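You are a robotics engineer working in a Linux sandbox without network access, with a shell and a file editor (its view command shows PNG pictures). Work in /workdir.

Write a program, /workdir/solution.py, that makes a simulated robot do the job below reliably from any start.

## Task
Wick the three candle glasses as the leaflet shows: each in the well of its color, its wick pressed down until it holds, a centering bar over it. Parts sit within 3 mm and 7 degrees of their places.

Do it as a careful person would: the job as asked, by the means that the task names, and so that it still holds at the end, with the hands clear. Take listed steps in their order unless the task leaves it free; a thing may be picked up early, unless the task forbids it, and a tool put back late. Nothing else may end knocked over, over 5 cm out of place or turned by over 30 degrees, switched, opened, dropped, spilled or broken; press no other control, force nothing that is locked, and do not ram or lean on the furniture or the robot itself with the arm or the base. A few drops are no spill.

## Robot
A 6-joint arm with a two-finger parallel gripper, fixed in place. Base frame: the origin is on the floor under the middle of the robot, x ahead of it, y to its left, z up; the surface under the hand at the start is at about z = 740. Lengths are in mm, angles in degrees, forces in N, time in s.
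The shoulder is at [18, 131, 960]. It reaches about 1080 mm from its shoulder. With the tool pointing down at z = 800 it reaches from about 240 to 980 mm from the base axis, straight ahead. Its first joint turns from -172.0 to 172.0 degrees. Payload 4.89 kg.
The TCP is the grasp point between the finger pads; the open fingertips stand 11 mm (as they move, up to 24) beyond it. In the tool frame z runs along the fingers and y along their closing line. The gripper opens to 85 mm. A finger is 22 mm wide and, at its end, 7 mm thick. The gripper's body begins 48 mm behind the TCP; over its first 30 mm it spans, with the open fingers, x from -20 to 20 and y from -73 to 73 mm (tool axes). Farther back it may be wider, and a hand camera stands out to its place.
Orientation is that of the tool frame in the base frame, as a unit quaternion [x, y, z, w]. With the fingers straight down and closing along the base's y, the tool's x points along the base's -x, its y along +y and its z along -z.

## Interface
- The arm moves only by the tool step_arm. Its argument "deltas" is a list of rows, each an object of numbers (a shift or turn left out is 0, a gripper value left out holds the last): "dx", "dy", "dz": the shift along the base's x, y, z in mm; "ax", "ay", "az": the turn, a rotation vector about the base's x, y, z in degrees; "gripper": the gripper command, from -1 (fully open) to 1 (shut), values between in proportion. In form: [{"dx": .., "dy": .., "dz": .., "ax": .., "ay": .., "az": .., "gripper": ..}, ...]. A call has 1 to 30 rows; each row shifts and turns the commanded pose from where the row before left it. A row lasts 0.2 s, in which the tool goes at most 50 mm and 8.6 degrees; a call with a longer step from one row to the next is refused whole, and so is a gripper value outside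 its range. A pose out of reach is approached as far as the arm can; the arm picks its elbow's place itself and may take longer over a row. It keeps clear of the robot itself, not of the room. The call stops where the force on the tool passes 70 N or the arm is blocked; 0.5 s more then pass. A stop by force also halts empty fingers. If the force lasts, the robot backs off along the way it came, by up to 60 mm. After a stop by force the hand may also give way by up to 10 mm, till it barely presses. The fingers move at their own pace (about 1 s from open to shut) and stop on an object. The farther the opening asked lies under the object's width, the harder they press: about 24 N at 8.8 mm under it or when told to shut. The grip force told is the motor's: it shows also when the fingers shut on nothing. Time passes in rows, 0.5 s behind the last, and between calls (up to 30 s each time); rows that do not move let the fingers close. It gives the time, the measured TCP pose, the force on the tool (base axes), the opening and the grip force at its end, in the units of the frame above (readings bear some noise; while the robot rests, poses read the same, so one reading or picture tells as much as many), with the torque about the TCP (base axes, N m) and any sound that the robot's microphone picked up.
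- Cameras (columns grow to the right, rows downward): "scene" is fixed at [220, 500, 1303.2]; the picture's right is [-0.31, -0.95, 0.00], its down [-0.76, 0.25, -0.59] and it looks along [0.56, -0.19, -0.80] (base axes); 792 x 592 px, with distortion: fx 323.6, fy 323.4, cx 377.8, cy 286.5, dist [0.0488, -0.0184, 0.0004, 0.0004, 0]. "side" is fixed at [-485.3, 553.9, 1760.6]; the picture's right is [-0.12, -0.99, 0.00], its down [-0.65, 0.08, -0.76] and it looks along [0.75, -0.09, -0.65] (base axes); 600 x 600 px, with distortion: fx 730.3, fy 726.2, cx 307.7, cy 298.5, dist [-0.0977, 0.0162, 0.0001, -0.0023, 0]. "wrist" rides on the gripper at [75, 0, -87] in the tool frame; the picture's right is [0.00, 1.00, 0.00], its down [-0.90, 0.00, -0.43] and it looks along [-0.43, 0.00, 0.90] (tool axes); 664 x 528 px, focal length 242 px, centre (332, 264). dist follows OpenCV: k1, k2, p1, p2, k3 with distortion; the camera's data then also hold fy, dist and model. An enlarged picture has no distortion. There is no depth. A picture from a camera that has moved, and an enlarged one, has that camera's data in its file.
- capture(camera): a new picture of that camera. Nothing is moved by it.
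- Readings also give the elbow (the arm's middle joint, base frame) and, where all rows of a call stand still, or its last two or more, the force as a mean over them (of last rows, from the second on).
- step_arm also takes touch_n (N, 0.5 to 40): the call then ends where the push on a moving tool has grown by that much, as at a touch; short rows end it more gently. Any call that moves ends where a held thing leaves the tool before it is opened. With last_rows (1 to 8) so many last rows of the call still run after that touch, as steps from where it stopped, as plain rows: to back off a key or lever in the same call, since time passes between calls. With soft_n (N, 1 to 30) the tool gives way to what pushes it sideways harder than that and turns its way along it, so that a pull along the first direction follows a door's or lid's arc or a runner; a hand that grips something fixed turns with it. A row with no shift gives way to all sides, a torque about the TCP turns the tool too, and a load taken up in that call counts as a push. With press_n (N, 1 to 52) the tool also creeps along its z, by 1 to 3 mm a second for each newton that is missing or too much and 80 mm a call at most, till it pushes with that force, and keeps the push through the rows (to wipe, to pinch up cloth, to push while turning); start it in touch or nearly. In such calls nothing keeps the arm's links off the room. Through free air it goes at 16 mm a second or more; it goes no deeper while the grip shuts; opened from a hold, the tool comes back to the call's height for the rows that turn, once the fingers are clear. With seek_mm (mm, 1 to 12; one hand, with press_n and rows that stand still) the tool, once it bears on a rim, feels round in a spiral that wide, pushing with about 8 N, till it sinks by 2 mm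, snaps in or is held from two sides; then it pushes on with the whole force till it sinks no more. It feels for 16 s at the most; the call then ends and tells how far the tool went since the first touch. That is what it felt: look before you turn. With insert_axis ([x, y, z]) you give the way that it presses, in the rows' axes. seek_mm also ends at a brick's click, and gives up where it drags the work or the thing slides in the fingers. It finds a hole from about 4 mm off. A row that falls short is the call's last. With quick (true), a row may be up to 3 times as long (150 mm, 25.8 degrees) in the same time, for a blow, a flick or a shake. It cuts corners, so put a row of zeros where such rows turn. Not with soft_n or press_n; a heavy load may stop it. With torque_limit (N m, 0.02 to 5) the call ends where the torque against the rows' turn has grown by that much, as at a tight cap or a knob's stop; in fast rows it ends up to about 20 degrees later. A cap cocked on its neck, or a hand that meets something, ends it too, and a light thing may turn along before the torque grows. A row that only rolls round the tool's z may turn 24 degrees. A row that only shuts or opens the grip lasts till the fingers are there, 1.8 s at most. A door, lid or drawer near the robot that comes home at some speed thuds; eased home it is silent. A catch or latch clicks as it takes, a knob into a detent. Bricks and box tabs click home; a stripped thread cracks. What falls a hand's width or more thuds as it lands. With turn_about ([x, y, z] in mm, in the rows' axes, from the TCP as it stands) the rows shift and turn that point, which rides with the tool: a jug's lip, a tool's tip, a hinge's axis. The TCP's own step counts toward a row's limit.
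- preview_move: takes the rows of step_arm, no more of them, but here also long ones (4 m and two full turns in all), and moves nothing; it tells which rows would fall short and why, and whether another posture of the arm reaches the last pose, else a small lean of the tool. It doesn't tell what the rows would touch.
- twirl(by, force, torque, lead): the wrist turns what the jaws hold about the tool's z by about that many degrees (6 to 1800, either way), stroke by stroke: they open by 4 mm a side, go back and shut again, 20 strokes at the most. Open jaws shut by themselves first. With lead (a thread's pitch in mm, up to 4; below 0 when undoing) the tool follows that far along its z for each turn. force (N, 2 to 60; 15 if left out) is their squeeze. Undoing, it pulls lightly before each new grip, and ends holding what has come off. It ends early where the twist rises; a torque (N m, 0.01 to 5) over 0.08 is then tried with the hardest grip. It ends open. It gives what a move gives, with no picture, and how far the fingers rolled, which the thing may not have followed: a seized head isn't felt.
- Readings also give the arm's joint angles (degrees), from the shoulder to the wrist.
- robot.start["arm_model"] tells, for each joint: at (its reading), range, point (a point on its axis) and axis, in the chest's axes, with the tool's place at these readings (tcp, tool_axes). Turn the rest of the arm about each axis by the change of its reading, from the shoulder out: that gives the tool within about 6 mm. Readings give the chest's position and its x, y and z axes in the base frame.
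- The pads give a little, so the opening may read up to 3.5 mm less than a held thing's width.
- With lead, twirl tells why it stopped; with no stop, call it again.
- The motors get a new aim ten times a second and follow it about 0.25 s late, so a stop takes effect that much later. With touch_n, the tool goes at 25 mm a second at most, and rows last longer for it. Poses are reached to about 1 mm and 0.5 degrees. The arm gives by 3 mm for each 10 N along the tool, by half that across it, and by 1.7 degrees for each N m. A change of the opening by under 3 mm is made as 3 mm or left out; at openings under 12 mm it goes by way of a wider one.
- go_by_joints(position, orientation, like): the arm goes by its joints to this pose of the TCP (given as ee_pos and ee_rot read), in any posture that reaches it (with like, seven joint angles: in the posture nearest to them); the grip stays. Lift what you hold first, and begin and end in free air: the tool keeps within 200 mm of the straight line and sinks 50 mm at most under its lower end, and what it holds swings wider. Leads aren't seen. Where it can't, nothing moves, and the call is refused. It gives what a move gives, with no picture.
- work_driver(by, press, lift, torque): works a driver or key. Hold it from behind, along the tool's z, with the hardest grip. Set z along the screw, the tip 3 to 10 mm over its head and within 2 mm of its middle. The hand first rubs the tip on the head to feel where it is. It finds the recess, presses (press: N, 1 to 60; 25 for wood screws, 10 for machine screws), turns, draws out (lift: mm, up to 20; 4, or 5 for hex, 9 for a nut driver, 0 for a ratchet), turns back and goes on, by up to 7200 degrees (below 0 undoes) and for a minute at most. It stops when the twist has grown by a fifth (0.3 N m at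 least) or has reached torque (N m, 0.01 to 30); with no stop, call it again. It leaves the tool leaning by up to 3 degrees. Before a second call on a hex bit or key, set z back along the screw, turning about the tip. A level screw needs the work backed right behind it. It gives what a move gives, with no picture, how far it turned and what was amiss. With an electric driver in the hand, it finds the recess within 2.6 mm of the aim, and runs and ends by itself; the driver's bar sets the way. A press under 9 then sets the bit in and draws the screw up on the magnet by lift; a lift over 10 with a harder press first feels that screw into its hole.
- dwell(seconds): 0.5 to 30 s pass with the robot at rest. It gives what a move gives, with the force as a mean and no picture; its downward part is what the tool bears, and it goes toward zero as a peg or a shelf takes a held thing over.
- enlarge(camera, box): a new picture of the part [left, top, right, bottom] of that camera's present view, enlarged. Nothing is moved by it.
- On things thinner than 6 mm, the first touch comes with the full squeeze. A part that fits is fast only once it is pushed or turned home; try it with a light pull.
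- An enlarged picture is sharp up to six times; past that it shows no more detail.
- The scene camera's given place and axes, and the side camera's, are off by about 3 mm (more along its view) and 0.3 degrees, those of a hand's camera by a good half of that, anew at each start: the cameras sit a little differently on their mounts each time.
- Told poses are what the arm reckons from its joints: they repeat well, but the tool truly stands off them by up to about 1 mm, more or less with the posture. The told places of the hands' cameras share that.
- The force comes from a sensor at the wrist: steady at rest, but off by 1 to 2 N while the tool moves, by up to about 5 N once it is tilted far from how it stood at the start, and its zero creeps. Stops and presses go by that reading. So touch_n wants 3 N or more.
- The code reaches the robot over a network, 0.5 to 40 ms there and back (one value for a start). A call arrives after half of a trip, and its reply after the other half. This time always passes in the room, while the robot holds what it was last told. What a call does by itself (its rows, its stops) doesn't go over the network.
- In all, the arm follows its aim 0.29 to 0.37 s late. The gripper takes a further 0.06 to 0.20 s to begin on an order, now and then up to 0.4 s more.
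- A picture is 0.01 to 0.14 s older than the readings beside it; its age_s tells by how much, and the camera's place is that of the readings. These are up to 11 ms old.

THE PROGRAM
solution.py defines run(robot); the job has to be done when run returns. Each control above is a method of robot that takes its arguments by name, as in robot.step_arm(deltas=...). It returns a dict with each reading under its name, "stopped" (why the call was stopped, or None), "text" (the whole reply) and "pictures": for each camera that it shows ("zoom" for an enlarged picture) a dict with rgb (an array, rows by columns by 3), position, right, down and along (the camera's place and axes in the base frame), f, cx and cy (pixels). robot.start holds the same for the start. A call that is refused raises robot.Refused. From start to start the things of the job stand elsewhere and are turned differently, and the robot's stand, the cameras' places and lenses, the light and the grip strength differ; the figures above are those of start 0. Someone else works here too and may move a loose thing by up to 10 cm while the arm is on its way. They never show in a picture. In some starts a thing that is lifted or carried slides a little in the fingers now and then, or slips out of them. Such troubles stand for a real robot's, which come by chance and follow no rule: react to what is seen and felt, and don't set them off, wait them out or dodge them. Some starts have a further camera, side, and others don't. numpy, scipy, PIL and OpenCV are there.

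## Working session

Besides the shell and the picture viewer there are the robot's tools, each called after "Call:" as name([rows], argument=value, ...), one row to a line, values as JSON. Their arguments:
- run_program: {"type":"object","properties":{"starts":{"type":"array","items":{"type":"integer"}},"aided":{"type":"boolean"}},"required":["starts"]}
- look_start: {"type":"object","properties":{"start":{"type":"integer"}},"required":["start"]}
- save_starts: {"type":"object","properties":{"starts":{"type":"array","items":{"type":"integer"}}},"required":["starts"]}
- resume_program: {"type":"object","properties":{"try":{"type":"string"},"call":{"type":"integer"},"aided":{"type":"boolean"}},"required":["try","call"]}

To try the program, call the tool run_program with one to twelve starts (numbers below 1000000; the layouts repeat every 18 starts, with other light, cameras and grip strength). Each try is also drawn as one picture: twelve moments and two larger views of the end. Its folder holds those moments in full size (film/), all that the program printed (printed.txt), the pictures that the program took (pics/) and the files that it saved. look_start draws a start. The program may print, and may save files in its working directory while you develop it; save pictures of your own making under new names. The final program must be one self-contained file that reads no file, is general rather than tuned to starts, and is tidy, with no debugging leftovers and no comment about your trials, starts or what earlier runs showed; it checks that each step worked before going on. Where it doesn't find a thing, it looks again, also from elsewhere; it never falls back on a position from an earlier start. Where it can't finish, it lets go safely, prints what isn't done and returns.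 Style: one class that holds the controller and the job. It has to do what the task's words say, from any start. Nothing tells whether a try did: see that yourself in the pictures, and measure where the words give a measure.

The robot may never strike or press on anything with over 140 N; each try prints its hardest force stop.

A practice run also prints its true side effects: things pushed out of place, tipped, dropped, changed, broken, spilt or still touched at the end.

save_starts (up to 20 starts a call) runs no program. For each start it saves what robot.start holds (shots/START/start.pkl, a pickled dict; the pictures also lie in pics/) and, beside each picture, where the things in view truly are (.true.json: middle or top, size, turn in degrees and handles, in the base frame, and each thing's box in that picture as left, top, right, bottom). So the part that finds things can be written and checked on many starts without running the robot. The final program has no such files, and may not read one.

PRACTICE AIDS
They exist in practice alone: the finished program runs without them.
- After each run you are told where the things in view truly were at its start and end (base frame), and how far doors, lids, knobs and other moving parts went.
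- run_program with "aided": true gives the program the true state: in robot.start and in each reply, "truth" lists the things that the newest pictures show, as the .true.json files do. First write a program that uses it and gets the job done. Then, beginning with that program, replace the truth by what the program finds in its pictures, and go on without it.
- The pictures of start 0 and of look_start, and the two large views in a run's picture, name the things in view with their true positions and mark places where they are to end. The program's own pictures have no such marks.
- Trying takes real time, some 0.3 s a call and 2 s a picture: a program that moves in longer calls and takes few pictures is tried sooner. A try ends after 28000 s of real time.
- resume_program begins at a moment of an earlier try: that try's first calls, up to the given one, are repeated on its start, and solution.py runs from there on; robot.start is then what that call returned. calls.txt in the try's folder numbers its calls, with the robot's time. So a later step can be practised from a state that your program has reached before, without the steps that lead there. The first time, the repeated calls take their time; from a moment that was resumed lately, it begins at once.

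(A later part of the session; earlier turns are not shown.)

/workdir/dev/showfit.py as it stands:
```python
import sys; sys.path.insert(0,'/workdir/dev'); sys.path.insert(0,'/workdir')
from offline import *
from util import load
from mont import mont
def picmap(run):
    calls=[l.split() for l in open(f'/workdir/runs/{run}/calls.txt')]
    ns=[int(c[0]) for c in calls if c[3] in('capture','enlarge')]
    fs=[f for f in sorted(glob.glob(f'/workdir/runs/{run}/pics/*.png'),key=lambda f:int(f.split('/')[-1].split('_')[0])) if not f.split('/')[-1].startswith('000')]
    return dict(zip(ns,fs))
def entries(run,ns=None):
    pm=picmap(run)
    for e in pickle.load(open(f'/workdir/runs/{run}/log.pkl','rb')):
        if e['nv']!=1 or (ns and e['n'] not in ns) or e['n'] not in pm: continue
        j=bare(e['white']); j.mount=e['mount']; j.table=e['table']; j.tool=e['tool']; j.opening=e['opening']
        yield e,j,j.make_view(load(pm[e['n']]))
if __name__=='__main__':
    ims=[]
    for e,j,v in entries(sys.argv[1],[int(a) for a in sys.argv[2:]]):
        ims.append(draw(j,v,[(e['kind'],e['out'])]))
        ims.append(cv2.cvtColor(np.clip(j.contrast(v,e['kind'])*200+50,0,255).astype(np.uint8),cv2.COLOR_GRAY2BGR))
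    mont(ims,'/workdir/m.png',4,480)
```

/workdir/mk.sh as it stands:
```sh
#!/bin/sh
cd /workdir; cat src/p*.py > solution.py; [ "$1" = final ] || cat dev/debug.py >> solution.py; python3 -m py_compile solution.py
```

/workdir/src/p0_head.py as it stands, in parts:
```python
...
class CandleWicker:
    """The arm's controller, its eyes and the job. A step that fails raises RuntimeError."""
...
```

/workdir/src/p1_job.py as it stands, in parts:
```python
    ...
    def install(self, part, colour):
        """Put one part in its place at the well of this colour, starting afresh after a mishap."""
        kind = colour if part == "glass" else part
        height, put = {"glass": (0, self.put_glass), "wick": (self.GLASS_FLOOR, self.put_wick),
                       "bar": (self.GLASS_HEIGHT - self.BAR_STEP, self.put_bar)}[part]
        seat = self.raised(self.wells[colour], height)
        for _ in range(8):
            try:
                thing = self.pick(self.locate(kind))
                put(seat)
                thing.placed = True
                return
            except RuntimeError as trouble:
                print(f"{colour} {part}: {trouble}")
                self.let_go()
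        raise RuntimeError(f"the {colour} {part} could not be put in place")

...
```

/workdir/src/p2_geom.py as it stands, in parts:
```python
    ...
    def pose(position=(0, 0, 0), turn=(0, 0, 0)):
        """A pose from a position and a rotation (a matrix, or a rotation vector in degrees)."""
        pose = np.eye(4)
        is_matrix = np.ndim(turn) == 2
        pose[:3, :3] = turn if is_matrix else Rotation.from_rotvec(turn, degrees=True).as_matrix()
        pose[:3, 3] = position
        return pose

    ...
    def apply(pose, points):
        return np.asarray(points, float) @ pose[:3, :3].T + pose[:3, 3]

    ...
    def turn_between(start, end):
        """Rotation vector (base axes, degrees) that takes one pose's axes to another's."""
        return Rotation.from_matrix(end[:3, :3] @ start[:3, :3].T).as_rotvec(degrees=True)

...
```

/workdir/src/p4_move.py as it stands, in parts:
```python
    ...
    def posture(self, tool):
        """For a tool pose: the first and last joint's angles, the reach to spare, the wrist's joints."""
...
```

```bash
        If fine, lines inside its silhouette are added.
        """
        def silhouette(corners):
            pixels = self.project(view, self.apply(pose, corners)).astype(np.float32)
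            return corners[cv2.convexHull(pixels, clockwise=True, returnPoints=False).ravel()]

        if kind == "tray":
            top = self.TRAY[4]
            label = self.rectangle(*self.LABEL, top + 0.3)
            return ([self.rectangle(*self.TRAY)]
                    + [self.circle(self.WELL_RADIUS, top, x)[::-1] for x in self.WELL_X]
                    + [label[::-1] + (x, 0, 0) for x in self.WELL_X])
        if kind == "wick":
            stem = [self.circle(self.WICK_WIDTH / 2, z, corners=16) for z in (8, self.WICK_LENGTH)]
            return [self.circle(self.TAB_RADIUS, 1), silhouette(np.vstack(stem))]
        lines = [silhouette(self.corners(kind))]
        if fine and kind == "bar":
            lines += [self.rectangle(*self.BAR), self.circle(self.BAR_HOLE, self.BAR[4], corners=16)]
        elif fine and kind in self.HUES:
            lines += [self.circle(self.GLASS_RADIUS - self.GLASS_WALL, self.GLASS_HEIGHT)]
        return lines

    def outline_points(self, view, kind, pose, fine):
        """Points along the outlines, their pixels, and the outward normals in the picture."""
        lines = self.outlines(view, kind, pose, fine)
        starts, ends = (np.vstack([np.roll(line, shift, 0) for line in lines]) for shift in (0, -1))
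        spacing = 8 if kind == "leaflet" else 2.5
        counts = np.maximum(np.linalg.norm(ends - starts, axis=1) // spacing, 1).astype(int)
        share = np.concatenate([(np.arange(n) + 0.5) / n for n in counts])[:, None]
        sides = np.repeat(ends - starts, counts, 0)
        points = np.repeat(starts, counts, 0) + share * sides
        pixels = self.project(view, self.apply(pose, points))
        along = self.project(view, self.apply(pose, points + 0.01 * sides)) - pixels
        along /= np.linalg.norm(along, axis=1, keepdims=True) + 1e-9
        return points, pixels, along[:, ::-1] * (-1, 1)

    def edges(self, view, image, kind, pose, reach):
        """Points of the outlines, the picture's edges within reach mm of them, and their normals.

        Also gives how many points could be looked at.
        """
        fine = image.ndim == 3
        points, pixels, outward = self.outline_points(view, kind, pose, fine)
        along = outward[:, ::-1] * (1, -1)
        depth = self.apply(np.linalg.inv(self.camera(view)) @ pose, points)[:, 2]
        scale = view.lens[0, 0] / np.median(depth)
        width = np.ceil(max(reach * scale, 1.5)) + 1.5
        offsets = np.arange(-width, width + 0.1, 0.5)
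        rays = pixels[:, None] + offsets[:, None] * outward[:, None]
        profile = np.mean([self.sample(image, rays + k * along[:, None]) for k in (-1.5, 0, 1.5)], 0)
        drop, offsets = profile[:, :-4] - profile[:, 4:], offsets[2:-2]
        if fine:
            drop = np.linalg.norm(drop, axis=2)
        peak = (drop * np.exp(-0.5 * (offsets / width) ** 2)).argmax(1)
        peak = np.clip(peak, 1, len(offsets) - 2)
        a, b, c = (drop[np.arange(len(points)), peak + k] for k in (-1, 0, 1))
        shift = offsets[peak] + np.clip(0.25 * (a - c) / np.minimum(a - 2 * b + c, -1e-6), -1, 1)
        visible = (self.sample(view.free, rays).min(1) > 0.99) & (depth > 20)
        good = visible & (b > 0.035)
        found = pixels + shift[:, None] * outward
        return points[good], found[good], outward[good] / max(scale, 1.5), visible.sum()

    def fit(self, views, kind, pose, vary, spreads, reaches, fine=False):
        """Lay a thing's outlines on the edges in the views.

        vary(pose, values) gives the pose changed by the free values, which are expected to lie
        within spreads. Returns the pose and the share of its visible outline that lies on edges.
        """
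        images = [self.contrast(view, kind, fine) for view in views]
        values = np.zeros(len(spreads))
        for reach in reaches:
            now = vary(pose, values)
            edges = [self.edges(view, image, kind, now, reach) for view, image in zip(views, images)]
            if sum(len(edge[0]) for edge in edges) < 12:
                return pose, 0.0

            def misses(trial):
                moved = vary(pose, trial)
                parts = [((self.project(view, self.apply(moved, points)) - found) * normals).sum(1)
                         for view, (points, found, normals, _) in zip(views, edges)]
                return np.concatenate(parts + [0.15 * trial / np.asarray(spreads)])

            result = least_squares(misses, values, loss="cauchy", f_scale=0.2 * reach, max_nfev=12)
            values = result.x
        on_edge = (abs(result.fun[:-len(spreads)]) < 0.5).sum()
        return vary(pose, values), on_edge / max(sum(edge[3] for edge in edges), 40)

    def fit_on_table(self, views, kind, pose, reaches, fine=False):
        def slide(start, values):
            return self.pose((*values[:2], 0)) @ self.turned(start, (0, 0, values[2]))
        return self.fit(views, kind, pose, slide, (10, 10, 10), reaches, fine)

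    def edge_maps(self, view, blur):
        """For eight directions, how clearly an edge across that direction shows at each pixel."""
        image = cv2.GaussianBlur(self.contrast(view, None, True), (0, 0), blur)
        down, right = np.gradient(image, axis=(0, 1))
        slopes = np.array([np.linalg.norm(np.cos(angle) * right + np.sin(angle) * down, axis=2)
                           for angle in np.arange(8) * np.pi / 8], np.float32)
        slopes = np.maximum(slopes - np.roll(slopes, 4, 0), 0) * (blur + 1)
        clear = slopes / (slopes + 0.05)
        return np.array([layer - cv2.blur(layer, (6 * int(blur) + 9,) * 2) for layer in clear])

    def edge_scores(self, view, maps, kind, pose, others):
        """How well the thing's outlines, as they show at pose, lie on edges at the other poses."""
        points, _, normals = self.outline_points(view, kind, pose, True)
        turn = np.round(np.arctan2(normals[:, 1], normals[:, 0]) * 8 / np.pi).astype(int) % 8
        moved = points @ others[:, :3, :3].transpose(0, 2, 1) + others[:, None, :3, 3]
        column, row = self.project(view, moved).round().astype(int).transpose(2, 0, 1)
        rows, columns = view.free.shape
        inside = (row >= 0) & (row < rows) & (column >= 0) & (column < columns)
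        row, column = row * inside, column * inside
        seen = inside * view.free[row, column]
        return (maps[turn, row, column] * seen).sum(1) / (seen.sum(1) + 0.1 * len(points))

    def find_hold(self, thing):
        """How the held thing sits in the hand. It can slide and swing between the pads."""
        start = self.tool @ thing.hold
        points = self.apply(start, self.corners(thing.kind))
        view = self.zoom(np.vstack([points, points - (0, 0, 25)]))
        return np.linalg.inv(self.tool) @ self.fit_in_hand(view, thing.kind, start)

    def fit_in_hand(self, view, kind, start):
        side = self.tool[:3, 1]
        ahead = np.cross(side, (0, 0, 1))
        pads = self.pose(self.apply(self.tool, (0, 0, 10)))
        from_pads = np.linalg.inv(pads) @ start
        swung = np.array([self.turned(pads, angle * side) @ from_pads for angle in range(-24, 25)])
        sink, drift = (a.ravel() for a in np.mgrid[-4:36:1.25, -6:6.1:1.0])
        trials = np.repeat(swung[:, None], len(sink), 1)
        trials[..., :3, 3] += drift[:, None] * ahead - sink[:, None] * (0, 0, 1)
        trials = trials.reshape(-1, 4, 4)
        scores = self.edge_scores(view, self.edge_maps(view, 2.5), kind, start, trials)
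        guesses = [start]
        for _ in range(4):
            guesses.append(trials[scores.argmax()])
            scores[np.linalg.norm(trials[:, :3, 3] - guesses[-1][:3, 3], axis=1) < 3] = -1

        def slide(pose, values):
            change = self.pose(values[:3], (0, values[3], 0))
            return self.tool @ change @ np.linalg.inv(self.tool) @ pose

        poses = [self.fit([view], kind, guess, slide, (2, 0.5, 2, 2), (1.5, 1, 0.7), True)[0]
                 for guess in guesses]
        maps = self.edge_maps(view, 1.0)
        scores = [self.edge_scores(view, maps, kind, pose, pose[None])[0] for pose in poses]
        scores[0] += 0.04
        self.scores = scores
        return poses[int(np.argmax(scores))]

'''
open(p,'w').write(s)
E
cat > src/p4_move.py <<'E'
    # ------------------------------------------------------------------ planning

    def plan_grasp(self, thing):
        """The way to take hold of a thing that is in reach and keeps best clear of the others."""
        options = []
        if thing.kind == "bar":
            width = 2 * self.BAR[3]
            tip = self.finger_reach(width)
            for yaw, lean, offset, spare in product(
                    self.heading(thing.pose[:, 0]) + np.array([0, 180]), range(-30, 36, 5),
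                    (0, -12, 12, -24, 24), (14, 7)):
                tool = self.tool_pose((0, 0, 0), yaw, lean)
                height = 5.5 + 4 * abs(tool[2, 0])
                tool[:3, 3] = self.apply(thing.pose, (offset, 0, height)) - tip * tool[:3, 2]
                options.append((abs(lean) / 5 + abs(offset) / 12 + (spare < 14), tool, width + spare))
        else:
            width, height = ((self.WICK_WIDTH, self.WICK_LENGTH - 20) if thing.kind == "wick"
                             else (2 * self.GLASS_RADIUS, self.GLASS_HEIGHT - 18))
            for yaw, lean, spare in product(range(0, 360, 10), range(-20, 31, 5), (20, 10)):
                tool = self.tool_pose(self.apply(thing.pose, (0, 0, height)), yaw, lean)
                options.append((abs(lean) / 5 + (spare < 20), tool, width + spare))
        best = self.choose(options, self.obstacles(thing))
        if best is None:
            raise RuntimeError("it cannot be reached")
        return SimpleNamespace(tool=best[0], opening=best[1], width=width)

    def plan_placing(self, seat, like=None):
        """The tool pose that puts the held thing on a seat; with like, the one nearest to that."""
        turns = (0, 180) if self.held.kind == "bar" else range(0, 360, 5)
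        tools = [seat @ self.pose(turn=(0, 0, turn)) @ np.linalg.inv(self.held.hold) for turn in turns]
        if like is not None:
            return min(tools, key=lambda tool: np.linalg.norm(self.turn_between(like, tool)))
        beneath = [thing for thing in self.things
                   if thing.placed and np.linalg.norm(thing.pose[:2, 3] - seat[:2, 3]) < 10]
        options = [(np.linalg.norm(self.turn_between(self.tool, tool)) / 200, tool, self.opening + 11)
                   for tool in tools]
        best = self.choose(options, self.obstacles(*beneath))
        if best is None:
            raise RuntimeError("its place cannot be reached with this hold")
        return best[0]

    def viewpoint(self, point, distance, yaw, lean=0):
        """A tool pose from which the point shows, clear of the fingers, at about that distance."""
        options = []
        for turn, tip, farther in product(range(-180, 180, 15), range(-30, 46, 5), (0, 60, 120)):
            tool = self.tool_pose((0, 0, 0), yaw + turn, tip)
            sight = self.told_mount[:3, 3] + (distance + farther) * np.array([-0.14, 0, 0.99])
            tool[:3, 3] = point - tool[:3, :3] @ sight
            options.append((abs(turn) / 15 + abs(tip - lean) / 10 + farther / 30, tool,
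                            self.FULL_OPENING))
        best = self.choose(options, self.obstacles(), margins=(25, 15), lift=0)
        if best is None:
            raise RuntimeError("there is no free place to look from")
        return best[0]

    def choose(self, options, obstacles, margins=(10, 7, 4, 1.5), lift=80):
        """Of (cost, tool pose, opening), the cheapest that the hand can come down to from above."""
        best, best_cost = None, np.inf
        for cost, tool, opening in sorted(options, key=lambda option: option[0]):
            if cost >= best_cost:
                break
            arm = self.posture(tool)
            if min(arm.spare, self.posture(self.raised(tool, lift)).spare) < 0 or abs(arm.roll) > 165:
                continue
            cost += abs(arm.roll) / 120 if lift else 0
            for margin in margins:
                total = cost + 6 * (1 - margin / margins[0])
                if total >= best_cost:
                    break
                if self.headroom(tool, opening, obstacles, margin) <= 0:
                    best, best_cost = (tool, opening), total
        return best

    def obstacles(self, *ignored):
        clouds = [self.apply(thing.pose, self.surface(thing.kind)) for thing in self.things
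                  if not any(thing is other for other in ignored)]
        return np.vstack(clouds + [np.zeros((0, 3))])

    def headroom(self, tool, opening, obstacles, margin, load=None):
        """How far hand, wrist and load must rise from a pose to be over the table and obstacles."""
        joints = self.posture(tool).joints
        parts = [(tool, np.concatenate([self.finger_boxes(opening), self.HAND_BOXES])),
                 (np.eye(4), joints[:, None] + [[-self.JOINT_RADIUS], [self.JOINT_RADIUS]])]
        if load:
            points = self.surface(load.kind)
            parts.append((tool @ load.hold, np.array([[points.min(0), points.max(0)]])))
        rise = -np.inf
        for frame, boxes in parts:
            up = frame[2, :3] + 1e-9
            rise = max(rise, self.table + 1 - frame[2, 3] - (boxes * up).min(1).sum(1).min())
            local = self.apply(np.linalg.inv(frame), obstacles)
            for boxes in (np.array([[boxes.min((0, 1)), boxes.max((0, 1))]]), boxes):
                ends = (local[:, None, None] - boxes - [[-margin], [margin]]) / up
                enter, leave = ends.min(2).max(2), ends.max(2).min(2)
                local = local[(enter < leave).any(1)]
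            rise = max(rise, leave[enter < leave].max(initial=-np.inf))
        return rise

    def read_arm(self, start):
        """Take the arm's link lengths from its model."""
        model = start["arm_model"]
        points = np.array(model["point"]) + start["chest position"]
        axes = np.array(model["axis"])
        self.base, self.shoulder_height = points[0, :2], points[1, 2]
        self.links = [np.linalg.norm(np.cross(points[b] - points[a], axes[1]))
                      for a, b in ((1, 3), (3, 4))]
        self.side_offset = (points[5] - points[0]) @ axes[1]
        self.wrist_offset = abs((points[6] - points[5]) @ axes[5])
        self.tool_length = abs((model["tcp"] - np.array(model["point"][5])) @ axes[6])

    def posture(self, tool):
        """For a tool pose: the first and last joint's angles, the reach to spare, the wrist's joints."""
        along = tool[:3, 2]
        wrist = tool[:3, 3] - self.tool_length * along
        out = wrist[:2] - self.base
        swing = np.arctan2(out[1], out[0]) - np.arcsin(
            self.side_offset / max(np.linalg.norm(out), self.side_offset))
        side = np.array([-np.sin(swing), np.cos(swing), 0])
        ahead = np.cross(along, side)
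        ahead /= np.linalg.norm(ahead)
        bend = wrist - self.wrist_offset * ahead
        forearm = bend - self.side_offset * side
        stretch = np.linalg.norm(forearm - (*self.base, self.shoulder_height))
        roll = np.degrees(np.arctan2(np.cross(ahead, -tool[:3, 0]) @ along, ahead @ -tool[:3, 0]))
        return SimpleNamespace(swing=np.degrees(swing), roll=roll,
                               spare=min(0.988 * sum(self.links) - stretch, stretch - 220),
                               joints=np.array([wrist, bend, forearm]))

    def track(self, goal, bow, spacing):
        """Poses from here to goal along a line that is bowed to one side and kept within reach."""
        start = self.aim
        arms = self.posture(start), self.posture(goal)
        twist = arms[1].swing - arms[0].swing - (arms[1].roll - arms[0].roll)
        rest = self.turn_between(self.turned(start, (0, 0, twist)), goal)
        rest = self.pose(turn=(0, 0, -twist))[:3, :3] @ rest
        way = goal[:3, 3] - start[:3, 3]
        aside = bow * np.cross(way, (0, 0, 1))
        steps = max(np.linalg.norm(way[:2]) * (1 + abs(bow)) / spacing, abs(twist) / 8,
                    np.linalg.norm(rest) / 5)
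        poses = [self.pose(share * way + np.sin(np.pi * share) * aside)
                 @ self.turned(self.turned(start, share * rest), (0, 0, share * twist))
                 for share in np.linspace(0, 1, int(steps) + 2)]
        for pose in poses[1:-1]:
            for _ in range(30):
                out = pose[:2, 3] - self.base
                short = -self.posture(pose).spare
                if short <= 3:
                    break
                inward = 1 if np.linalg.norm(out) > 600 else -1
                pose[:2, 3] -= inward * out / np.linalg.norm(out) * min(short, 20)
        return poses

    def route(self, goal, opening=0):
        """The lowest way to goal over everything seen, as legs that each end after a climb.

        A load is carried low and over the table; the empty hand passes high over all parts.
        """
        obstacles, widest, load = self.obstacles(), max(self.opening, opening), self.held
        margin, spacing = (8, 16) if load else (20, 35)
        best_cost = np.inf
        for bow in (0, 0.15, -0.15, 0.3, -0.3, 0.5, -0.5, 0.8, -0.8):
            poses = self.track(goal, bow, spacing)
            places = np.array([pose[:3, 3] for pose in poses])
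            steps = np.linalg.norm(np.diff(places[:, :2], axis=0), axis=1)
            if steps.sum() >= best_cost:
                break
            gone = np.r_[0, steps.cumsum()]
            levels = []
            for pose, near in zip(poses, np.minimum(gone, gone[-1] - gone)):
                rise = self.headroom(pose, widest, obstacles, min(margin, 3 + near / 4), load)
                if load:
                    foot = self.apply(pose @ load.hold, self.surface(load.kind))[:, 2].min()
                    rise = max(rise, self.table + self.CARRY_HEIGHT - foot)
                else:
                    rise = max(rise, 0, self.table + 160 - pose[2, 3])
                levels.append(pose[2, 3] + rise)
            levels = np.maximum(levels[:-1], levels[1:])
            cost = (steps * (1 + (levels - min(levels.min(), places[:, 2].min())) / 25)).sum()
            if load:
                cost += 100 * sum(self.inside_table(place) < 40 for place in places)
            if cost < best_cost:
                best_cost, best = cost, (poses, levels)
        legs, height = [[]], self.aim[2, 3]
        for start, end, level in zip(best[0], best[0][1:], best[1]):
            legs[-1].append(self.raised(start, level - start[2, 3]))
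            if level > height + 15:
                legs.append([])
            legs[-1].append(self.raised(end, level - end[2, 3]))
            height = level
        legs[-1].append(goal)
        return legs

    def travel(self, goal, opening=None):
        """Take the empty hand to a pose."""
        poses = [pose for leg in self.route(goal, opening or 0) for pose in leg]
        if not self.move(*poses, opening=opening):
            raise RuntimeError("the arm was stopped on its way")

    # ------------------------------------------------------------------ moving

    def note(self, reply):
        self.tool = self.pose(reply["ee_pos"], Rotation.from_quat(reply["ee_rot"]).as_matrix())
        self.opening = float(np.clip(reply["gripper_width"], 0, self.FULL_OPENING))
        self.force = np.array(reply.get("mean force", reply["ft_force"]), float)
        for line in reply["text"].splitlines():
            if line.startswith("heard"):
                self.sounds += re.findall("[a-z]+", line)[1:]

    def move(self, *poses, opening=None, pace=45, **options):
        """Go through the poses in straight rows of at most pace mm. False if stopped before."""
        rows = []
        for pose in poses:
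            shift, turn = pose[:3, 3] - self.aim[:3, 3], self.turn_between(self.aim, pose)
            count = int(np.ceil(max(np.linalg.norm(shift) / pace, np.linalg.norm(turn) / 8) - 1e-6))
            row = map(float, np.r_[shift, turn] / max(count, 1))
            rows += [dict(zip(("dx", "dy", "dz", "ax", "ay", "az"), row))] * count
            self.aim = pose.copy()
        rows += [{"dz": 0.0}, {"dz": 0.0}]
        if opening is not None:
            rows[0] = {**rows[0], "gripper": self.grip_command(opening)}
        for first in range(0, len(rows), 30):
            reply = self.robot.step_arm(deltas=rows[first:first + 30], **options)
            self.note(reply)
            if reply["stopped"] or "out of reach" in reply["text"]:
                self.aim = self.tool.copy()
                return False
        return True

    def settle(self, goal):
        """Go to a pose in free air and take out what the arm misses it by."""
        self.move(goal)
        for _ in range(3):
            miss = goal[:3, 3] - self.tool[:3, 3]
            if np.linalg.norm(miss) < 0.6:
                break
            self.move(self.pose(0.7 * miss) @ self.aim)
        self.aim = goal.copy()

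    def press_down(self, goal, push):
        """Go down toward goal until the load bears this push, or something snaps home."""
        for _ in range(40):
            above, load = self.tool[2, 3] - goal[2, 3], self.force[2] - self.idle_force
            if load > push or above < 1 or "snap" in self.sounds:
                return
            if load > 2:
                self.move(self.raised(self.aim, -1.5))
            elif above > 22:
                self.move(self.raised(self.aim, 16 - above), pace=3, touch_n=3)
            else:
                self.move(self.raised(self.aim, -above), pace=1.5, touch_n=3)

    def grip_command(self, opening):
        return float(np.clip(1 - 2 * opening / self.FULL_OPENING, -1, 1))

    def grip(self, opening):
        self.note(self.robot.step_arm(deltas=[{"gripper": self.grip_command(opening)}]))

E
cat > src/p5_boxes.py <<'E'
    @staticmethod
    def finger_reach(opening):
        """How far the fingertips stand beyond the TCP at this opening."""
        return np.sqrt(57 ** 2 - (opening / 2 - 6) ** 2) - 32.7

    def finger_boxes(self, opening):
        """Boxes round the pads, the fingers and their links, as low and high corners (tool frame)."""
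        pad, tip = opening / 2, self.finger_reach(opening)
        boxes = np.array([[(-11.5, pad, tip - 38), (11.5, pad + 7.5, tip)],
                          [(-8, pad + 3, tip - 38), (8, pad + 15, tip - 4)],
                          [(-20, pad + 1, -60), (20, pad + 31, tip - 36)]])
        return np.concatenate([boxes, np.sort(boxes * (1, -1, 1), axis=1)])
E
python3 - <<'E'
p='/workdir/src/p0_head.py'; s=open(p).read()
s=s.replace("from itertools import permutations","import re\nfrom itertools import permutations, product").replace("        self.aim = self.tool.copy()\n","        self.aim = self.tool.copy()\n        self.idle_force = 0.0\n"); open(p,'w').write(s)
p='/workdir/src/p1_job.py'; s=open(p).read()
s=s.replace("""            self.sounds.clear()
            self.press_down""","""            self.sounds.clear()
            self.idle_force = self.force[2]
            self.press_down""")
open(p,'w').write(s)
E
cat > dev/t_hand.py <<'E'
import sys; sys.path.insert(0,'/workdir/dev')
from showfit import *
ims=[]
for run in sys.argv[1:]:
  for e,j,v in entries(run):
    if e['dof']!=4: continue
    k=e['kind']
    T=[t for t in e['truth'] if k in t['name']]
    h={'bar':7}.get(k,33); t=min(T,key=lambda t:np.linalg.norm(j.apply(e['start'],(0,0,h))-t['centre']))
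    res=[]
    for pert in ((0,0,0),(2,-12,6)):
        st=j.pose(pert[0]*j.tool[:3,0]+(0,0,-pert[1]))@j.tool@j.pose(turn=(0,pert[2],0))@np.linalg.inv(j.tool)@e['start']
        t0=time.time(); P=j.fit_in_hand(v,k,st)
        res.append('%s tilt %.1f sc %s'%(np.round(j.apply(np.linalg.inv(j.tool),j.apply(P,(0,0,h)))-j.apply(np.linalg.inv(j.tool),t['centre']),1),np.degrees(np.arccos(min(1,P[2,2]))),np.round(j.scores,2)))
    print(run[-2:],e['n'],k,t['tilt'],' | '.join(res),'%.1fs'%(time.time()-t0))
E
./mk.sh && python3 dev/t_hand.py 008_start0 009_start6 009_start3 | cut -c1-170
```

```text
t0 38 yellow 0 [ 0.2 -0.4  2.7] tilt 0.1 sc [0.23 0.19 0.12 0.09 0.17] | [ 0.2 -0.4  2.7] tilt 0.1 sc [0.04 0.19 0.12 0.17 0.09] 0.4s
t0 40 yellow 1 [-0.3 -0.2  1.4] tilt 0.5 sc [0.2  0.16 0.14 0.09 0.07] | [ 0.5 -0.2  1.3] tilt 1.5 sc [0.11 0.14 0.14 0.06 0.14] 0.5s
t0 67 green 0 [0.5 0.6 0. ] tilt 0.6 sc [0.21 0.18 0.13 0.19 0.09] | [-0.3  0.6  2.1] tilt 0.1 sc [0.12 0.18 0.09 0.09 0.17] 0.4s
t0 69 green 1 [-0.4  0.1  2.7] tilt 0.6 sc [0.2  0.16 0.14 0.13 0.11] | [-0.4  0.1  2.7] tilt 0.6 sc [0.13 0.16 0.12 0.11 0.1 ] 0.5s
t0 94 blue 0 [0.7 0.5 0.5] tilt 0.6 sc [0.2  0.16 0.11 0.16 0.08] | [0.7 0.5 0.5] tilt 0.7 sc [0.1  0.16 0.12 0.14 0.16] 0.6s
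t0 96 blue 1 [-0.9  0.2  2.5] tilt 0.9 sc [0.21 0.17 0.13 0.17 0.12] | [-1.   0.2  2.5] tilt 0.9 sc [0.1  0.17 0.14 0.13 0.13] 0.5s
t0 203 bar 0 [-0.4 -0.3  1.4] tilt 0.0 sc [0.41 0.37 0.37 0.37 0.37] | [-0.4 -0.3  1.4] tilt 0.0 sc [0.41 0.37 0.37 0.37 0.14] 0.6s
t0 206 bar 0 [-0.3  1.   1.1] tilt 0.1 sc [0.41 0.28 0.29 0.37 0.08] | [-3.8  1.   2.6] tilt 2.7 sc [0.17 0.17 0.24 0.28 0.17] 0.5s
t0 230 bar 0 [ 0.1 -0.4  2. ] tilt 0.1 sc [0.43 0.39 0.39 0.39 0.22] | [ 0.2 -0.4  2. ] tilt 0.1 sc [0.14 0.39 0.39 0.22 0.2 ] 0.5s
t0 232 bar 0 [-0.4 -0.3  1.8] tilt 0.1 sc [0.43 0.39 0.39 0.39 0.22] | [-0.4 -0.3  1.8] tilt 0.1 sc [0.14 0.39 0.39 0.18 0.23] 0.5s
t0 255 bar 0 [-0.  -0.3  1.6] tilt 0.2 sc [0.42 0.38 0.38 0.38 0.27] | [-0.  -0.3  1.6] tilt 0.2 sc [0.3  0.38 0.38 0.38 0.22] 0.5s
t0 257 bar 0 [ 0.4 -0.8  0.5] tilt 0.2 sc [0.41 0.36 0.37 0.36 0.37] | [ 0.5 -0.8  0.5] tilt 0.3 sc [0.29 0.36 0.37 0.37 0.26] 0.5s
t6 38 yellow 0 [-1.   1.1  1.3] tilt 1.4 sc [0.16 0.12 0.1  0.12 0.05] | [-0.5  0.9  0.4] tilt 2.4 sc [0.14 0.12 0.13 0.14 0.08] 0.6s
t6 40 yellow 1 [-0.4  0.5  0.9] tilt 0.5 sc [0.2  0.16 0.09 0.1  0.07] | [-0.7  0.6  0.6] tilt 0.7 sc [0.09 0.16 0.12 0.1  0.06] 0.5s
t6 65 green 0 [-0.1  1.2 -1.2] tilt 0.8 sc [0.19 0.16 0.12 0.08 0.09] | [-0.8  1.2  1. ] tilt 0.1 sc [0.1  0.16 0.1  0.08 0.08] 0.6s
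t6 67 green 1 [-1.   0.3  0.9] tilt 1.1 sc [0.2  0.16 0.13 0.07 0.16] | [-1.1  0.3  0.9] tilt 1.1 sc [0.1  0.16 0.13 0.11 0.1 ] 0.6s
t6 91 blue 0 [-0.4  0.8 -1.1] tilt 0.7 sc [0.17 0.15 0.15 0.1  0.06] | [-1.2  0.7  1.2] tilt 0.2 sc [0.04 0.15 0.1  0.1  0.12] 0.4s
t6 93 blue 1 [-0.8  0.8  1.6] tilt 0.7 sc [0.2  0.16 0.12 0.16 0.1 ] | [-0.8  0.8  1.6] tilt 0.7 sc [0.08 0.16 0.12 0.09 0.1 ] 0.4s
t6 192 bar 0 [-0.4  0.5  0.9] tilt 0.5 sc [0.38 0.34 0.34 0.34 0.34] | [-0.4  0.5  0.9] tilt 0.5 sc [0.15 0.34 0.34 0.34 0.34] 0.5s
t6 195 bar 0 [-0.3 -0.5  0.3] tilt 0.3 sc [0.38 0.34 0.26 0.34 0.34] | [-0.3 -0.5  0.3] tilt 0.3 sc [0.19 0.24 0.34 0.16 0.16] 0.5s
t6 243 bar 0 [-1.1  0.1  1.1] tilt 0.1 sc [0.38 0.34 0.34 0.34 0.34] | [-1.1  0.1  1.1] tilt 0.1 sc [0.28 0.34 0.34 0.34 0.23] 0.4s
t6 245 bar 0 [ 0.2 -0.2 -0.1] tilt 0.2 sc [0.38 0.34 0.16 0.11 0.34] | [ 0.2 -0.2 -0.1] tilt 0.2 sc [0.29 0.34 0.09 0.16 0.11] 0.5s
t6 269 bar 0 [-0.4  0.3  0.9] tilt 0.5 sc [0.3  0.34 0.34 0.26 0.16] | [-0.5  0.3  0.9] tilt 0.6 sc [0.15 0.34 0.35 0.34 0.34] 0.6s
t6 271 bar 0 [-0.3  0.1  0.6] tilt 0.2 sc [0.38 0.34 0.34 0.34 0.34] | [-0.3  0.1  0.6] tilt 0.2 sc [0.38 0.34 0.35 0.34 0.34] 0.5s
t3 37 yellow 0 [-1.  -0.3  2.2] tilt 0.0 sc [0.25 0.21 0.12 0.16 0.09] | [-1.1 -0.3  2.2] tilt 0.0 sc [0.12 0.21 0.11 0.11 0.16] 0.6s
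t3 39 yellow 1 [-0.3 -0.7  1.6] tilt 1.0 sc [0.19 0.15 0.12 0.13 0.11] | [-0.3 -0.7  1.6] tilt 1.0 sc [0.11 0.15 0.13 0.12 0.07] 0.5s
t3 62 green 0 [-0.6 -0.8  2. ] tilt 0.1 sc [0.23 0.18 0.09 0.09 0.19] | [-0.6 -0.8  2. ] tilt 0.1 sc [0.11 0.19 0.13 0.09 0.18] 0.6s
t3 64 green 0 [-1.3 -0.4  2.6] tilt 0.4 sc [0.2  0.16 0.15 0.11 0.11] | [-1.3 -0.4  2.6] tilt 0.4 sc [0.08 0.16 0.12 0.11 0.05] 0.4s
t3 91 blue 0 [-1.  -0.5  2.1] tilt 0.1 sc [0.24 0.2  0.19 0.09 0.19] | [-1.  -0.5  2.1] tilt 0.2 sc [0.04 0.2  0.19 0.11 0.09] 0.6s
t3 93 blue 1 [-1.   0.   2.2] tilt 1.4 sc [0.22 0.18 0.08 0.13 0.08] | [-1.   0.   2.2] tilt 1.4 sc [0.09 0.18 0.12 0.14 0.08] 0.4s
t3 192 bar 0 [-0.2 -0.4  1.6] tilt 0.0 sc [0.25 0.37 0.37 0.37 0.37] | [-0.2 -0.4  1.6] tilt 0.0 sc [0.25 0.37 0.37 0.37 0.37] 0.7s
t3 194 bar 0 [-0.6  0.1  1.2] tilt 0.6 sc [0.41 0.37 0.37 0.37 0.27] | [-0.7  0.1  1.2] tilt 0.6 sc [0.2  0.37 0.37 0.37 0.37] 0.5s
t3 216 bar 0 [-0.9  0.3  1.8] tilt 0.0 sc [0.43 0.39 0.39 0.39 0.39] | [-1.   0.3  1.8] tilt 0.0 sc [0.43 0.39 0.39 0.39 0.39] 0.6s
t3 218 bar 0 [-0.9  0.4  0.7] tilt 0.3 sc [0.41 0.37 0.37 0.37 0.37] | [-0.9  0.4  0.7] tilt 0.4 sc [0.18 0.37 0.37 0.37 0.2 ] 0.5s
t3 240 bar 0 [-0.5  0.5  1.5] tilt 0.4 sc [0.34 0.3  0.3  0.3  0.3 ] | [-0.5  0.5  1.5] tilt 0.4 sc [0.21 0.3  0.3  0.3  0.18] 0.5s
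t3 242 bar 3 [-1.  -0.2  1.7] tilt 2.5 sc [0.32 0.28 0.28 0.28 0.28] | [-1.  -0.2  1.7] tilt 2.5 sc [0.19 0.28 0.28 0.28 0.28] 0.5s
```

```bash
cd /workdir && python3 - <<'E'
p='/workdir/src/p3_see.py'; s=open(p).read()
s=s.replace("""        for _ in range(4):
            guesses.append(trials[scores.argmax()])
            scores[np.linalg.norm(trials[:, :3, 3] - guesses[-1][:3, 3], axis=1) < 3] = -1
""","""        for _ in range(8):
            guesses.append(trials[scores.argmax()])
            scores[np.linalg.norm((trials - guesses[-1]) * (30, 30, 30, 1), axis=(1, 2)) < 2.5] = -1
""")
open(p,'w').write(s)
E
cat > dev/debug.py <<'E'


import pickle, traceback, time
np.set_printoptions(precision=1, suppress=True, linewidth=200)
class Tap:
    def __init__(s, r): s.r = r; s.start = r.start; s.Refused = r.Refused; s.n = 0; s.truth = r.start.get('truth'); s.t = 0; s.gf = 0
    def __getattr__(s, name):
        def f(**kw):
            out = getattr(s.r, name)(**kw); s.n += 1
            s.t = out.get('time_s', s.t); s.gf = out.get('grip_force', s.gf)
            if out.get('pictures') and 'truth' in out: s.truth = out['truth']; s.watch()
            odd = [l[:70] for l in out['text'].split('\n') if l.split(':')[0] not in ('time_s','ee_pos','ee_rot','ft_force','torque','gripper_width','grip_force','joint angles','elbow','chest position','chest axes','mean force') and not l.startswith('joints allow')] if name not in ('capture','enlarge') else []
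            if odd: print('  .' if 'as was asked' in out['text'] and len(odd) == 1 else '  !', s.n, odd, out.get('ee_pos'), out.get('gripper_width'), out.get('ft_force'))
            return out
        return f
    def watch(s):
        last = s.__dict__.setdefault('last', list(s.start.get('truth') or []))
        for t in s.truth:
            same = [o for o in last if o['name'] == t['name']]
            if not any(np.linalg.norm(np.subtract(t['centre'], o['centre'])) < 1.8 and abs(t['tilt'] - o['tilt']) < 2 for o in same):
                loc = CandleWicker.apply(np.linalg.inv(s.j.tool), t['centre'])
                if same and not (s.j.held and np.linalg.norm(loc) < 80): print('    T', s.n, t['name'].replace('candle ', ''), t['centre'], 'tilt', t['tilt'], 'yaw', t['yaw'])
                last.append(t)
class Dbg(CandleWicker):
    def __init__(s, r):
        s.log = []; r.j = s; s.events = []; super().__init__(r)
    def near(s, kind, pose):
        T = [t for t in (s.robot.truth or []) if kind in t['name'] and not (kind == 'wick' and t['name'] != 'candle wick')]
        if not T: return ''
        h = {'bar': 7, 'wick': 55.5, 'stand': 9}.get(kind, 33); c = s.apply(pose, (0, 0, h))
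        t = min(T, key=lambda t: np.linalg.norm(c - t['centre']))
        return 'est-true %s tilt %s yaw %s' % (c - t['centre'], t['tilt'], t['yaw'])
    def rec(s, views, kind, pose, out, q, dof):
        s.log.append(dict(n=s.robot.n, kind=kind, start=pose, out=out, q=q, tool=s.tool, opening=s.opening, mount=s.mount, table=s.table, white=s.white, truth=s.robot.truth, nv=len(views), dof=dof))
    def fit(s, views, kind, pose, vary, spreads, *a, **k):
        out, q = super().fit(views, kind, pose, vary, spreads, *a, **k)
        if not s.held:
            s.rec(views, kind, pose, out, q, len(spreads))
            if views[0].lens[0, 0] > 250 and a[0][-1] < 2:
                print('  f', s.robot.n, kind, len(spreads), 'q %.2f' % q, out[:3, 3], 'moved', out[:3, 3] - pose[:3, 3], s.near(kind, out))
        return out, q
    def fit_in_hand(s, view, kind, start):
        out = super().fit_in_hand(view, kind, start); s.rec([view], kind, start, out, max(s.scores), -1)
        d = out[:3, 3] - start[:3, 3]; a = np.linalg.norm(s.turn_between(start, out))
        print('  SLID' if np.linalg.norm(d) > 3 or a > 2.5 else '  h', s.robot.n, kind, 'sc %.2f' % max(s.scores), 'at', out[:3, 3].round(), 'moved', d, '%.1f deg' % a, s.near(kind, out), 'w', s.opening, 'gf', s.robot.gf)
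        return out
    def calibrate(s):
        out = super().calibrate(); print('mount', s.mount[:3, 3], 'table %.2f' % s.table); return out
    def find_layout(s):
        super().find_layout(); print('map', [(t.kind, t.pose[:2, 3].round().astype(int).tolist()) for t in s.things if t.kind != 'wick'])
    def plan_grasp(s, thing, *a, **k):
        g = super().plan_grasp(thing, *a, **k)
        if g: print('G', s.robot.n, 't', s.robot.t, thing.kind, thing.pose[:3, 3], 'lean %.0f roll %.0f open %.0f' % (np.degrees(np.arccos(min(1, -g.tool[2, 2]))), s.posture(g.tool).roll, g.opening))
        return g
    def press_down(s, goal, *a, **k):
        n = s.robot.n; out = super().press_down(goal, *a, **k); print('  p', s.robot.n, 'off', s.tool[:3, 3] - goal[:3, 3], 'F', s.force - (0, 0, s.idle_force), 'calls', s.robot.n - n, s.sounds); return out
def run(robot):
    import contextlib, io
    buf = io.StringIO(); t0 = time.process_time()
    with contextlib.redirect_stdout(buf):
        j = Dbg(Tap(robot))
        try: j.run()
        except Exception: print(traceback.format_exc()[-900:])
    pickle.dump(j.log, open('log.pkl', 'wb')); open('log.txt', 'w').write(buf.getvalue())
    print('cpu %.0f' % (time.process_time() - t0), buf.getvalue().strip().split('\n')[-1][:150])
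E
cat > ev.sh <<'E'
#!/bin/sh
# events of a run batch
for d in /workdir/runs/$1_start*; do echo "== ${d##*/} $(grep -o 'gf [0-9.]*' $d/log.txt | head -1)"; grep -v "^  [fhp.] \|^G \|^mount\|^map\|heard: snap\|All three" $d/log.txt | grep -v "T [0-9]* \(.* glass .*781.0\]\|wick .*81[01].0\]\|centering bar .*817.0\]\) tilt 0" | cut -c1-${2:-170} | head -${3:-14}; done
E
chmod +x ev.sh; ./mk.sh && python3 dev/t_hand.py 008_start0 | cut -c1-150 | grep " 206 "
```

```text
t0 206 bar 0 [-0.3  1.   1.1] tilt 0.1 sc [0.41 0.28 0.37 0.23 0.37 0.37 0.08 0.37 0.28] | [-0.3  1.1  1.1] tilt 0.1 sc [0.17 0.17 0.24 0.37 0.28 0.17
```

Call:
run_program(starts=[1,2,4,8], aided=true)

```text
start 1: the program ran to its end; ended at 1418 s after 775 calls; force stops 0; side effects: none; picture: runs/012_start1/film.png
truly, at the start (base frame, mm): yellow candle glass middle [337.0, 737.0, 773.0], turned -48.0 degrees; green candle glass middle [401.0, 848.0, 773.0], turned -152.0 degrees; blue candle glass middle [581.0, 634.0, 773.0], turned 145.0 degrees; centering bar middle [604.0, 287.0, 747.0], turned 135.0 degrees; centering bar middle [453.0, 479.0, 747.0], turned 109.0 degrees; centering bar middle [726.0, 513.0, 747.0], turned 150.0 degrees; candle wick middle [775.0, 382.0, 801.0], turned -45.0 degrees; candle wick middle [817.0, 340.0, 801.0], turned -45.0 degrees; candle wick middle [860.0, 298.0, 801.0], turned -45.0 degrees; wick stand middle [817.0, 340.0, 749.0], turned -45.0 degrees
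truly, at the end (base frame, mm): yellow candle glass middle [481.0, 623.0, 781.0], turned -67.0 degrees; green candle glass middle [551.0, 551.0, 781.0], turned -133.0 degrees; blue candle glass middle [622.0, 481.0, 781.0], turned 116.0 degrees; centering bar middle [604.0, 287.0, 747.0], turned 135.0 degrees; centering bar middle [453.0, 479.0, 747.0], turned 109.0 degrees; centering bar middle [726.0, 513.0, 747.0], turned 150.0 degrees; candle wick middle [480.0, 622.0, 811.0], turned -24.0 degrees; candle wick middle [817.0, 340.0, 801.0], turned -45.0 degrees; candle wick middle [860.0, 298.0, 801.0], turned -45.0 degrees
cpu 140 Stopped: the yellow wick could not be put in place. Not done: yellow wick, green wick, blue wick, yellow bar, green bar, blue bar.

start 2: the program ran to its end; ended at 1468 s after 796 calls; force stops 0; side effects: none; picture: runs/012_start2/film.png
truly, at the start (base frame, mm): yellow candle glass middle [666.0, 612.0, 773.0], turned 122.0 degrees; green candle glass middle [418.0, 626.0, 773.0], turned -93.0 degrees; blue candle glass middle [363.0, 726.0, 773.0], turned 92.0 degrees; centering bar middle [637.0, 389.0, 747.0], turned -33.0 degrees; centering bar middle [796.0, 150.0, 747.0], turned -119.0 degrees; centering bar middle [910.0, 525.0, 747.0], turned 35.0 degrees; candle wick middle [794.0, 394.0, 801.0], turned -42.0 degrees; candle wick middle [839.0, 354.0, 801.0], turned -42.0 degrees; candle wick middle [883.0, 314.0, 801.0], turned -42.0 degrees
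truly, at the end (base frame, mm): yellow candle glass middle [551.0, 622.0, 781.0], turned 119.0 degrees; green candle glass middle [622.0, 552.0, 781.0], turned -137.0 degrees; blue candle glass middle [693.0, 481.0, 781.0], turned 44.0 degrees; centering bar middle [637.0, 389.0, 747.0], turned -33.0 degrees; centering bar middle [796.0, 150.0, 747.0], turned -119.0 degrees; centering bar middle [910.0, 525.0, 747.0], turned 35.0 degrees; candle wick middle [551.0, 622.0, 811.0], turned -23.0 degrees; candle wick middle [839.0, 354.0, 801.0], turned -42.0 degrees; candle wick middle [883.0, 314.0, 801.0], turned -42.0 degrees
cpu 144 Stopped: the yellow wick could not be put in place. Not done: yellow wick, green wick, blue wick, yellow bar, green bar, blue bar.

start 4: the program ran to its end; ended at 1226 s after 666 calls; force stops 0; side effects: none; picture: runs/012_start4/film.png
truly, at the start (base frame, mm): yellow candle glass middle [417.0, 653.0, 773.0], turned -169.0 degrees; green candle glass middle [342.0, 718.0, 773.0], turned 130.0 degrees; blue candle glass middle [169.0, 653.0, 773.0], turned 171.0 degrees; centering bar middle [320.0, 419.0, 747.0], turned -154.0 degrees; centering bar middle [242.0, 363.0, 747.0], turned 118.0 degrees; centering bar middle [737.0, 505.0, 747.0], turned 112.0 degrees; candle wick middle [527.0, 381.0, 801.0], turned -56.0 degrees; candle wick middle [561.0, 331.0, 801.0], turned -56.0 degrees; candle wick middle [595.0, 281.0, 801.0], turned -56.0 degrees; wick stand middle [561.0, 331.0, 749.0], turned -56.0 degrees
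truly, at the end (base frame, mm): yellow candle glass middle [339.0, 623.0, 781.0], turned 139.0 degrees; green candle glass middle [411.0, 552.0, 781.0], turned 139.0 degrees; blue candle glass middle [482.0, 481.0, 781.0], turned 158.0 degrees; centering bar middle [320.0, 419.0, 747.0], turned -154.0 degrees; centering bar middle [242.0, 363.0, 747.0], turned 118.0 degrees; centering bar middle [737.0, 505.0, 747.0], turned 112.0 degrees; candle wick middle [339.0, 623.0, 810.0], turned -20.0 degrees; candle wick middle [411.0, 552.0, 810.0], turned -22.0 degrees; candle wick middle [482.0, 481.0, 811.0], turned -36.0 degrees
cpu 120 Stopped: the blue wick could not be put in place. Not done: blue wick, yellow bar, green bar, blue bar.

start 8: the program ran to its end; ended at 1003 s after 559 calls; force stops 0; side effects: none; picture: runs/012_start8/film.png
truly, at the start (base frame, mm): yellow candle glass middle [405.0, 483.0, 773.0], turned -23.0 degrees; green candle glass middle [411.0, 659.0, 773.0], turned 51.0 degrees; blue candle glass middle [315.0, 339.0, 773.0], turned -84.0 degrees; centering bar middle [505.0, 382.0, 747.0], turned 18.0 degrees; centering bar middle [954.0, 351.0, 747.0], turned -157.0 degrees; centering bar middle [688.0, 346.0, 747.0], turned -167.0 degrees; candle wick middle [734.0, 278.0, 801.0], turned -31.0 degrees; candle wick middle [786.0, 247.0, 801.0], turned -31.0 degrees; candle wick middle [837.0, 216.0, 801.0], turned -31.0 degrees
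truly, at the end (base frame, mm): yellow candle glass middle [481.0, 552.0, 781.0], turned -26.0 degrees; green candle glass middle [551.0, 480.0, 781.0], turned -2.0 degrees; blue candle glass middle [315.0, 339.0, 773.0], turned -84.0 degrees; centering bar middle [505.0, 382.0, 747.0], turned 18.0 degrees; centering bar middle [954.0, 351.0, 747.0], turned -157.0 degrees; centering bar middle [688.0, 346.0, 747.0], turned -167.0 degrees; candle wick middle [734.0, 278.0, 801.0], turned -31.0 degrees; candle wick middle [786.0, 247.0, 801.0], turned -31.0 degrees; candle wick middle [837.0, 216.0, 801.0], turned -31.0 degrees
cpu 122 Stopped: the green glass could not be put in place. Not done: green glass, blue glass, yellow wick, green wick, blue wick, yellow bar, green bar, blue
```

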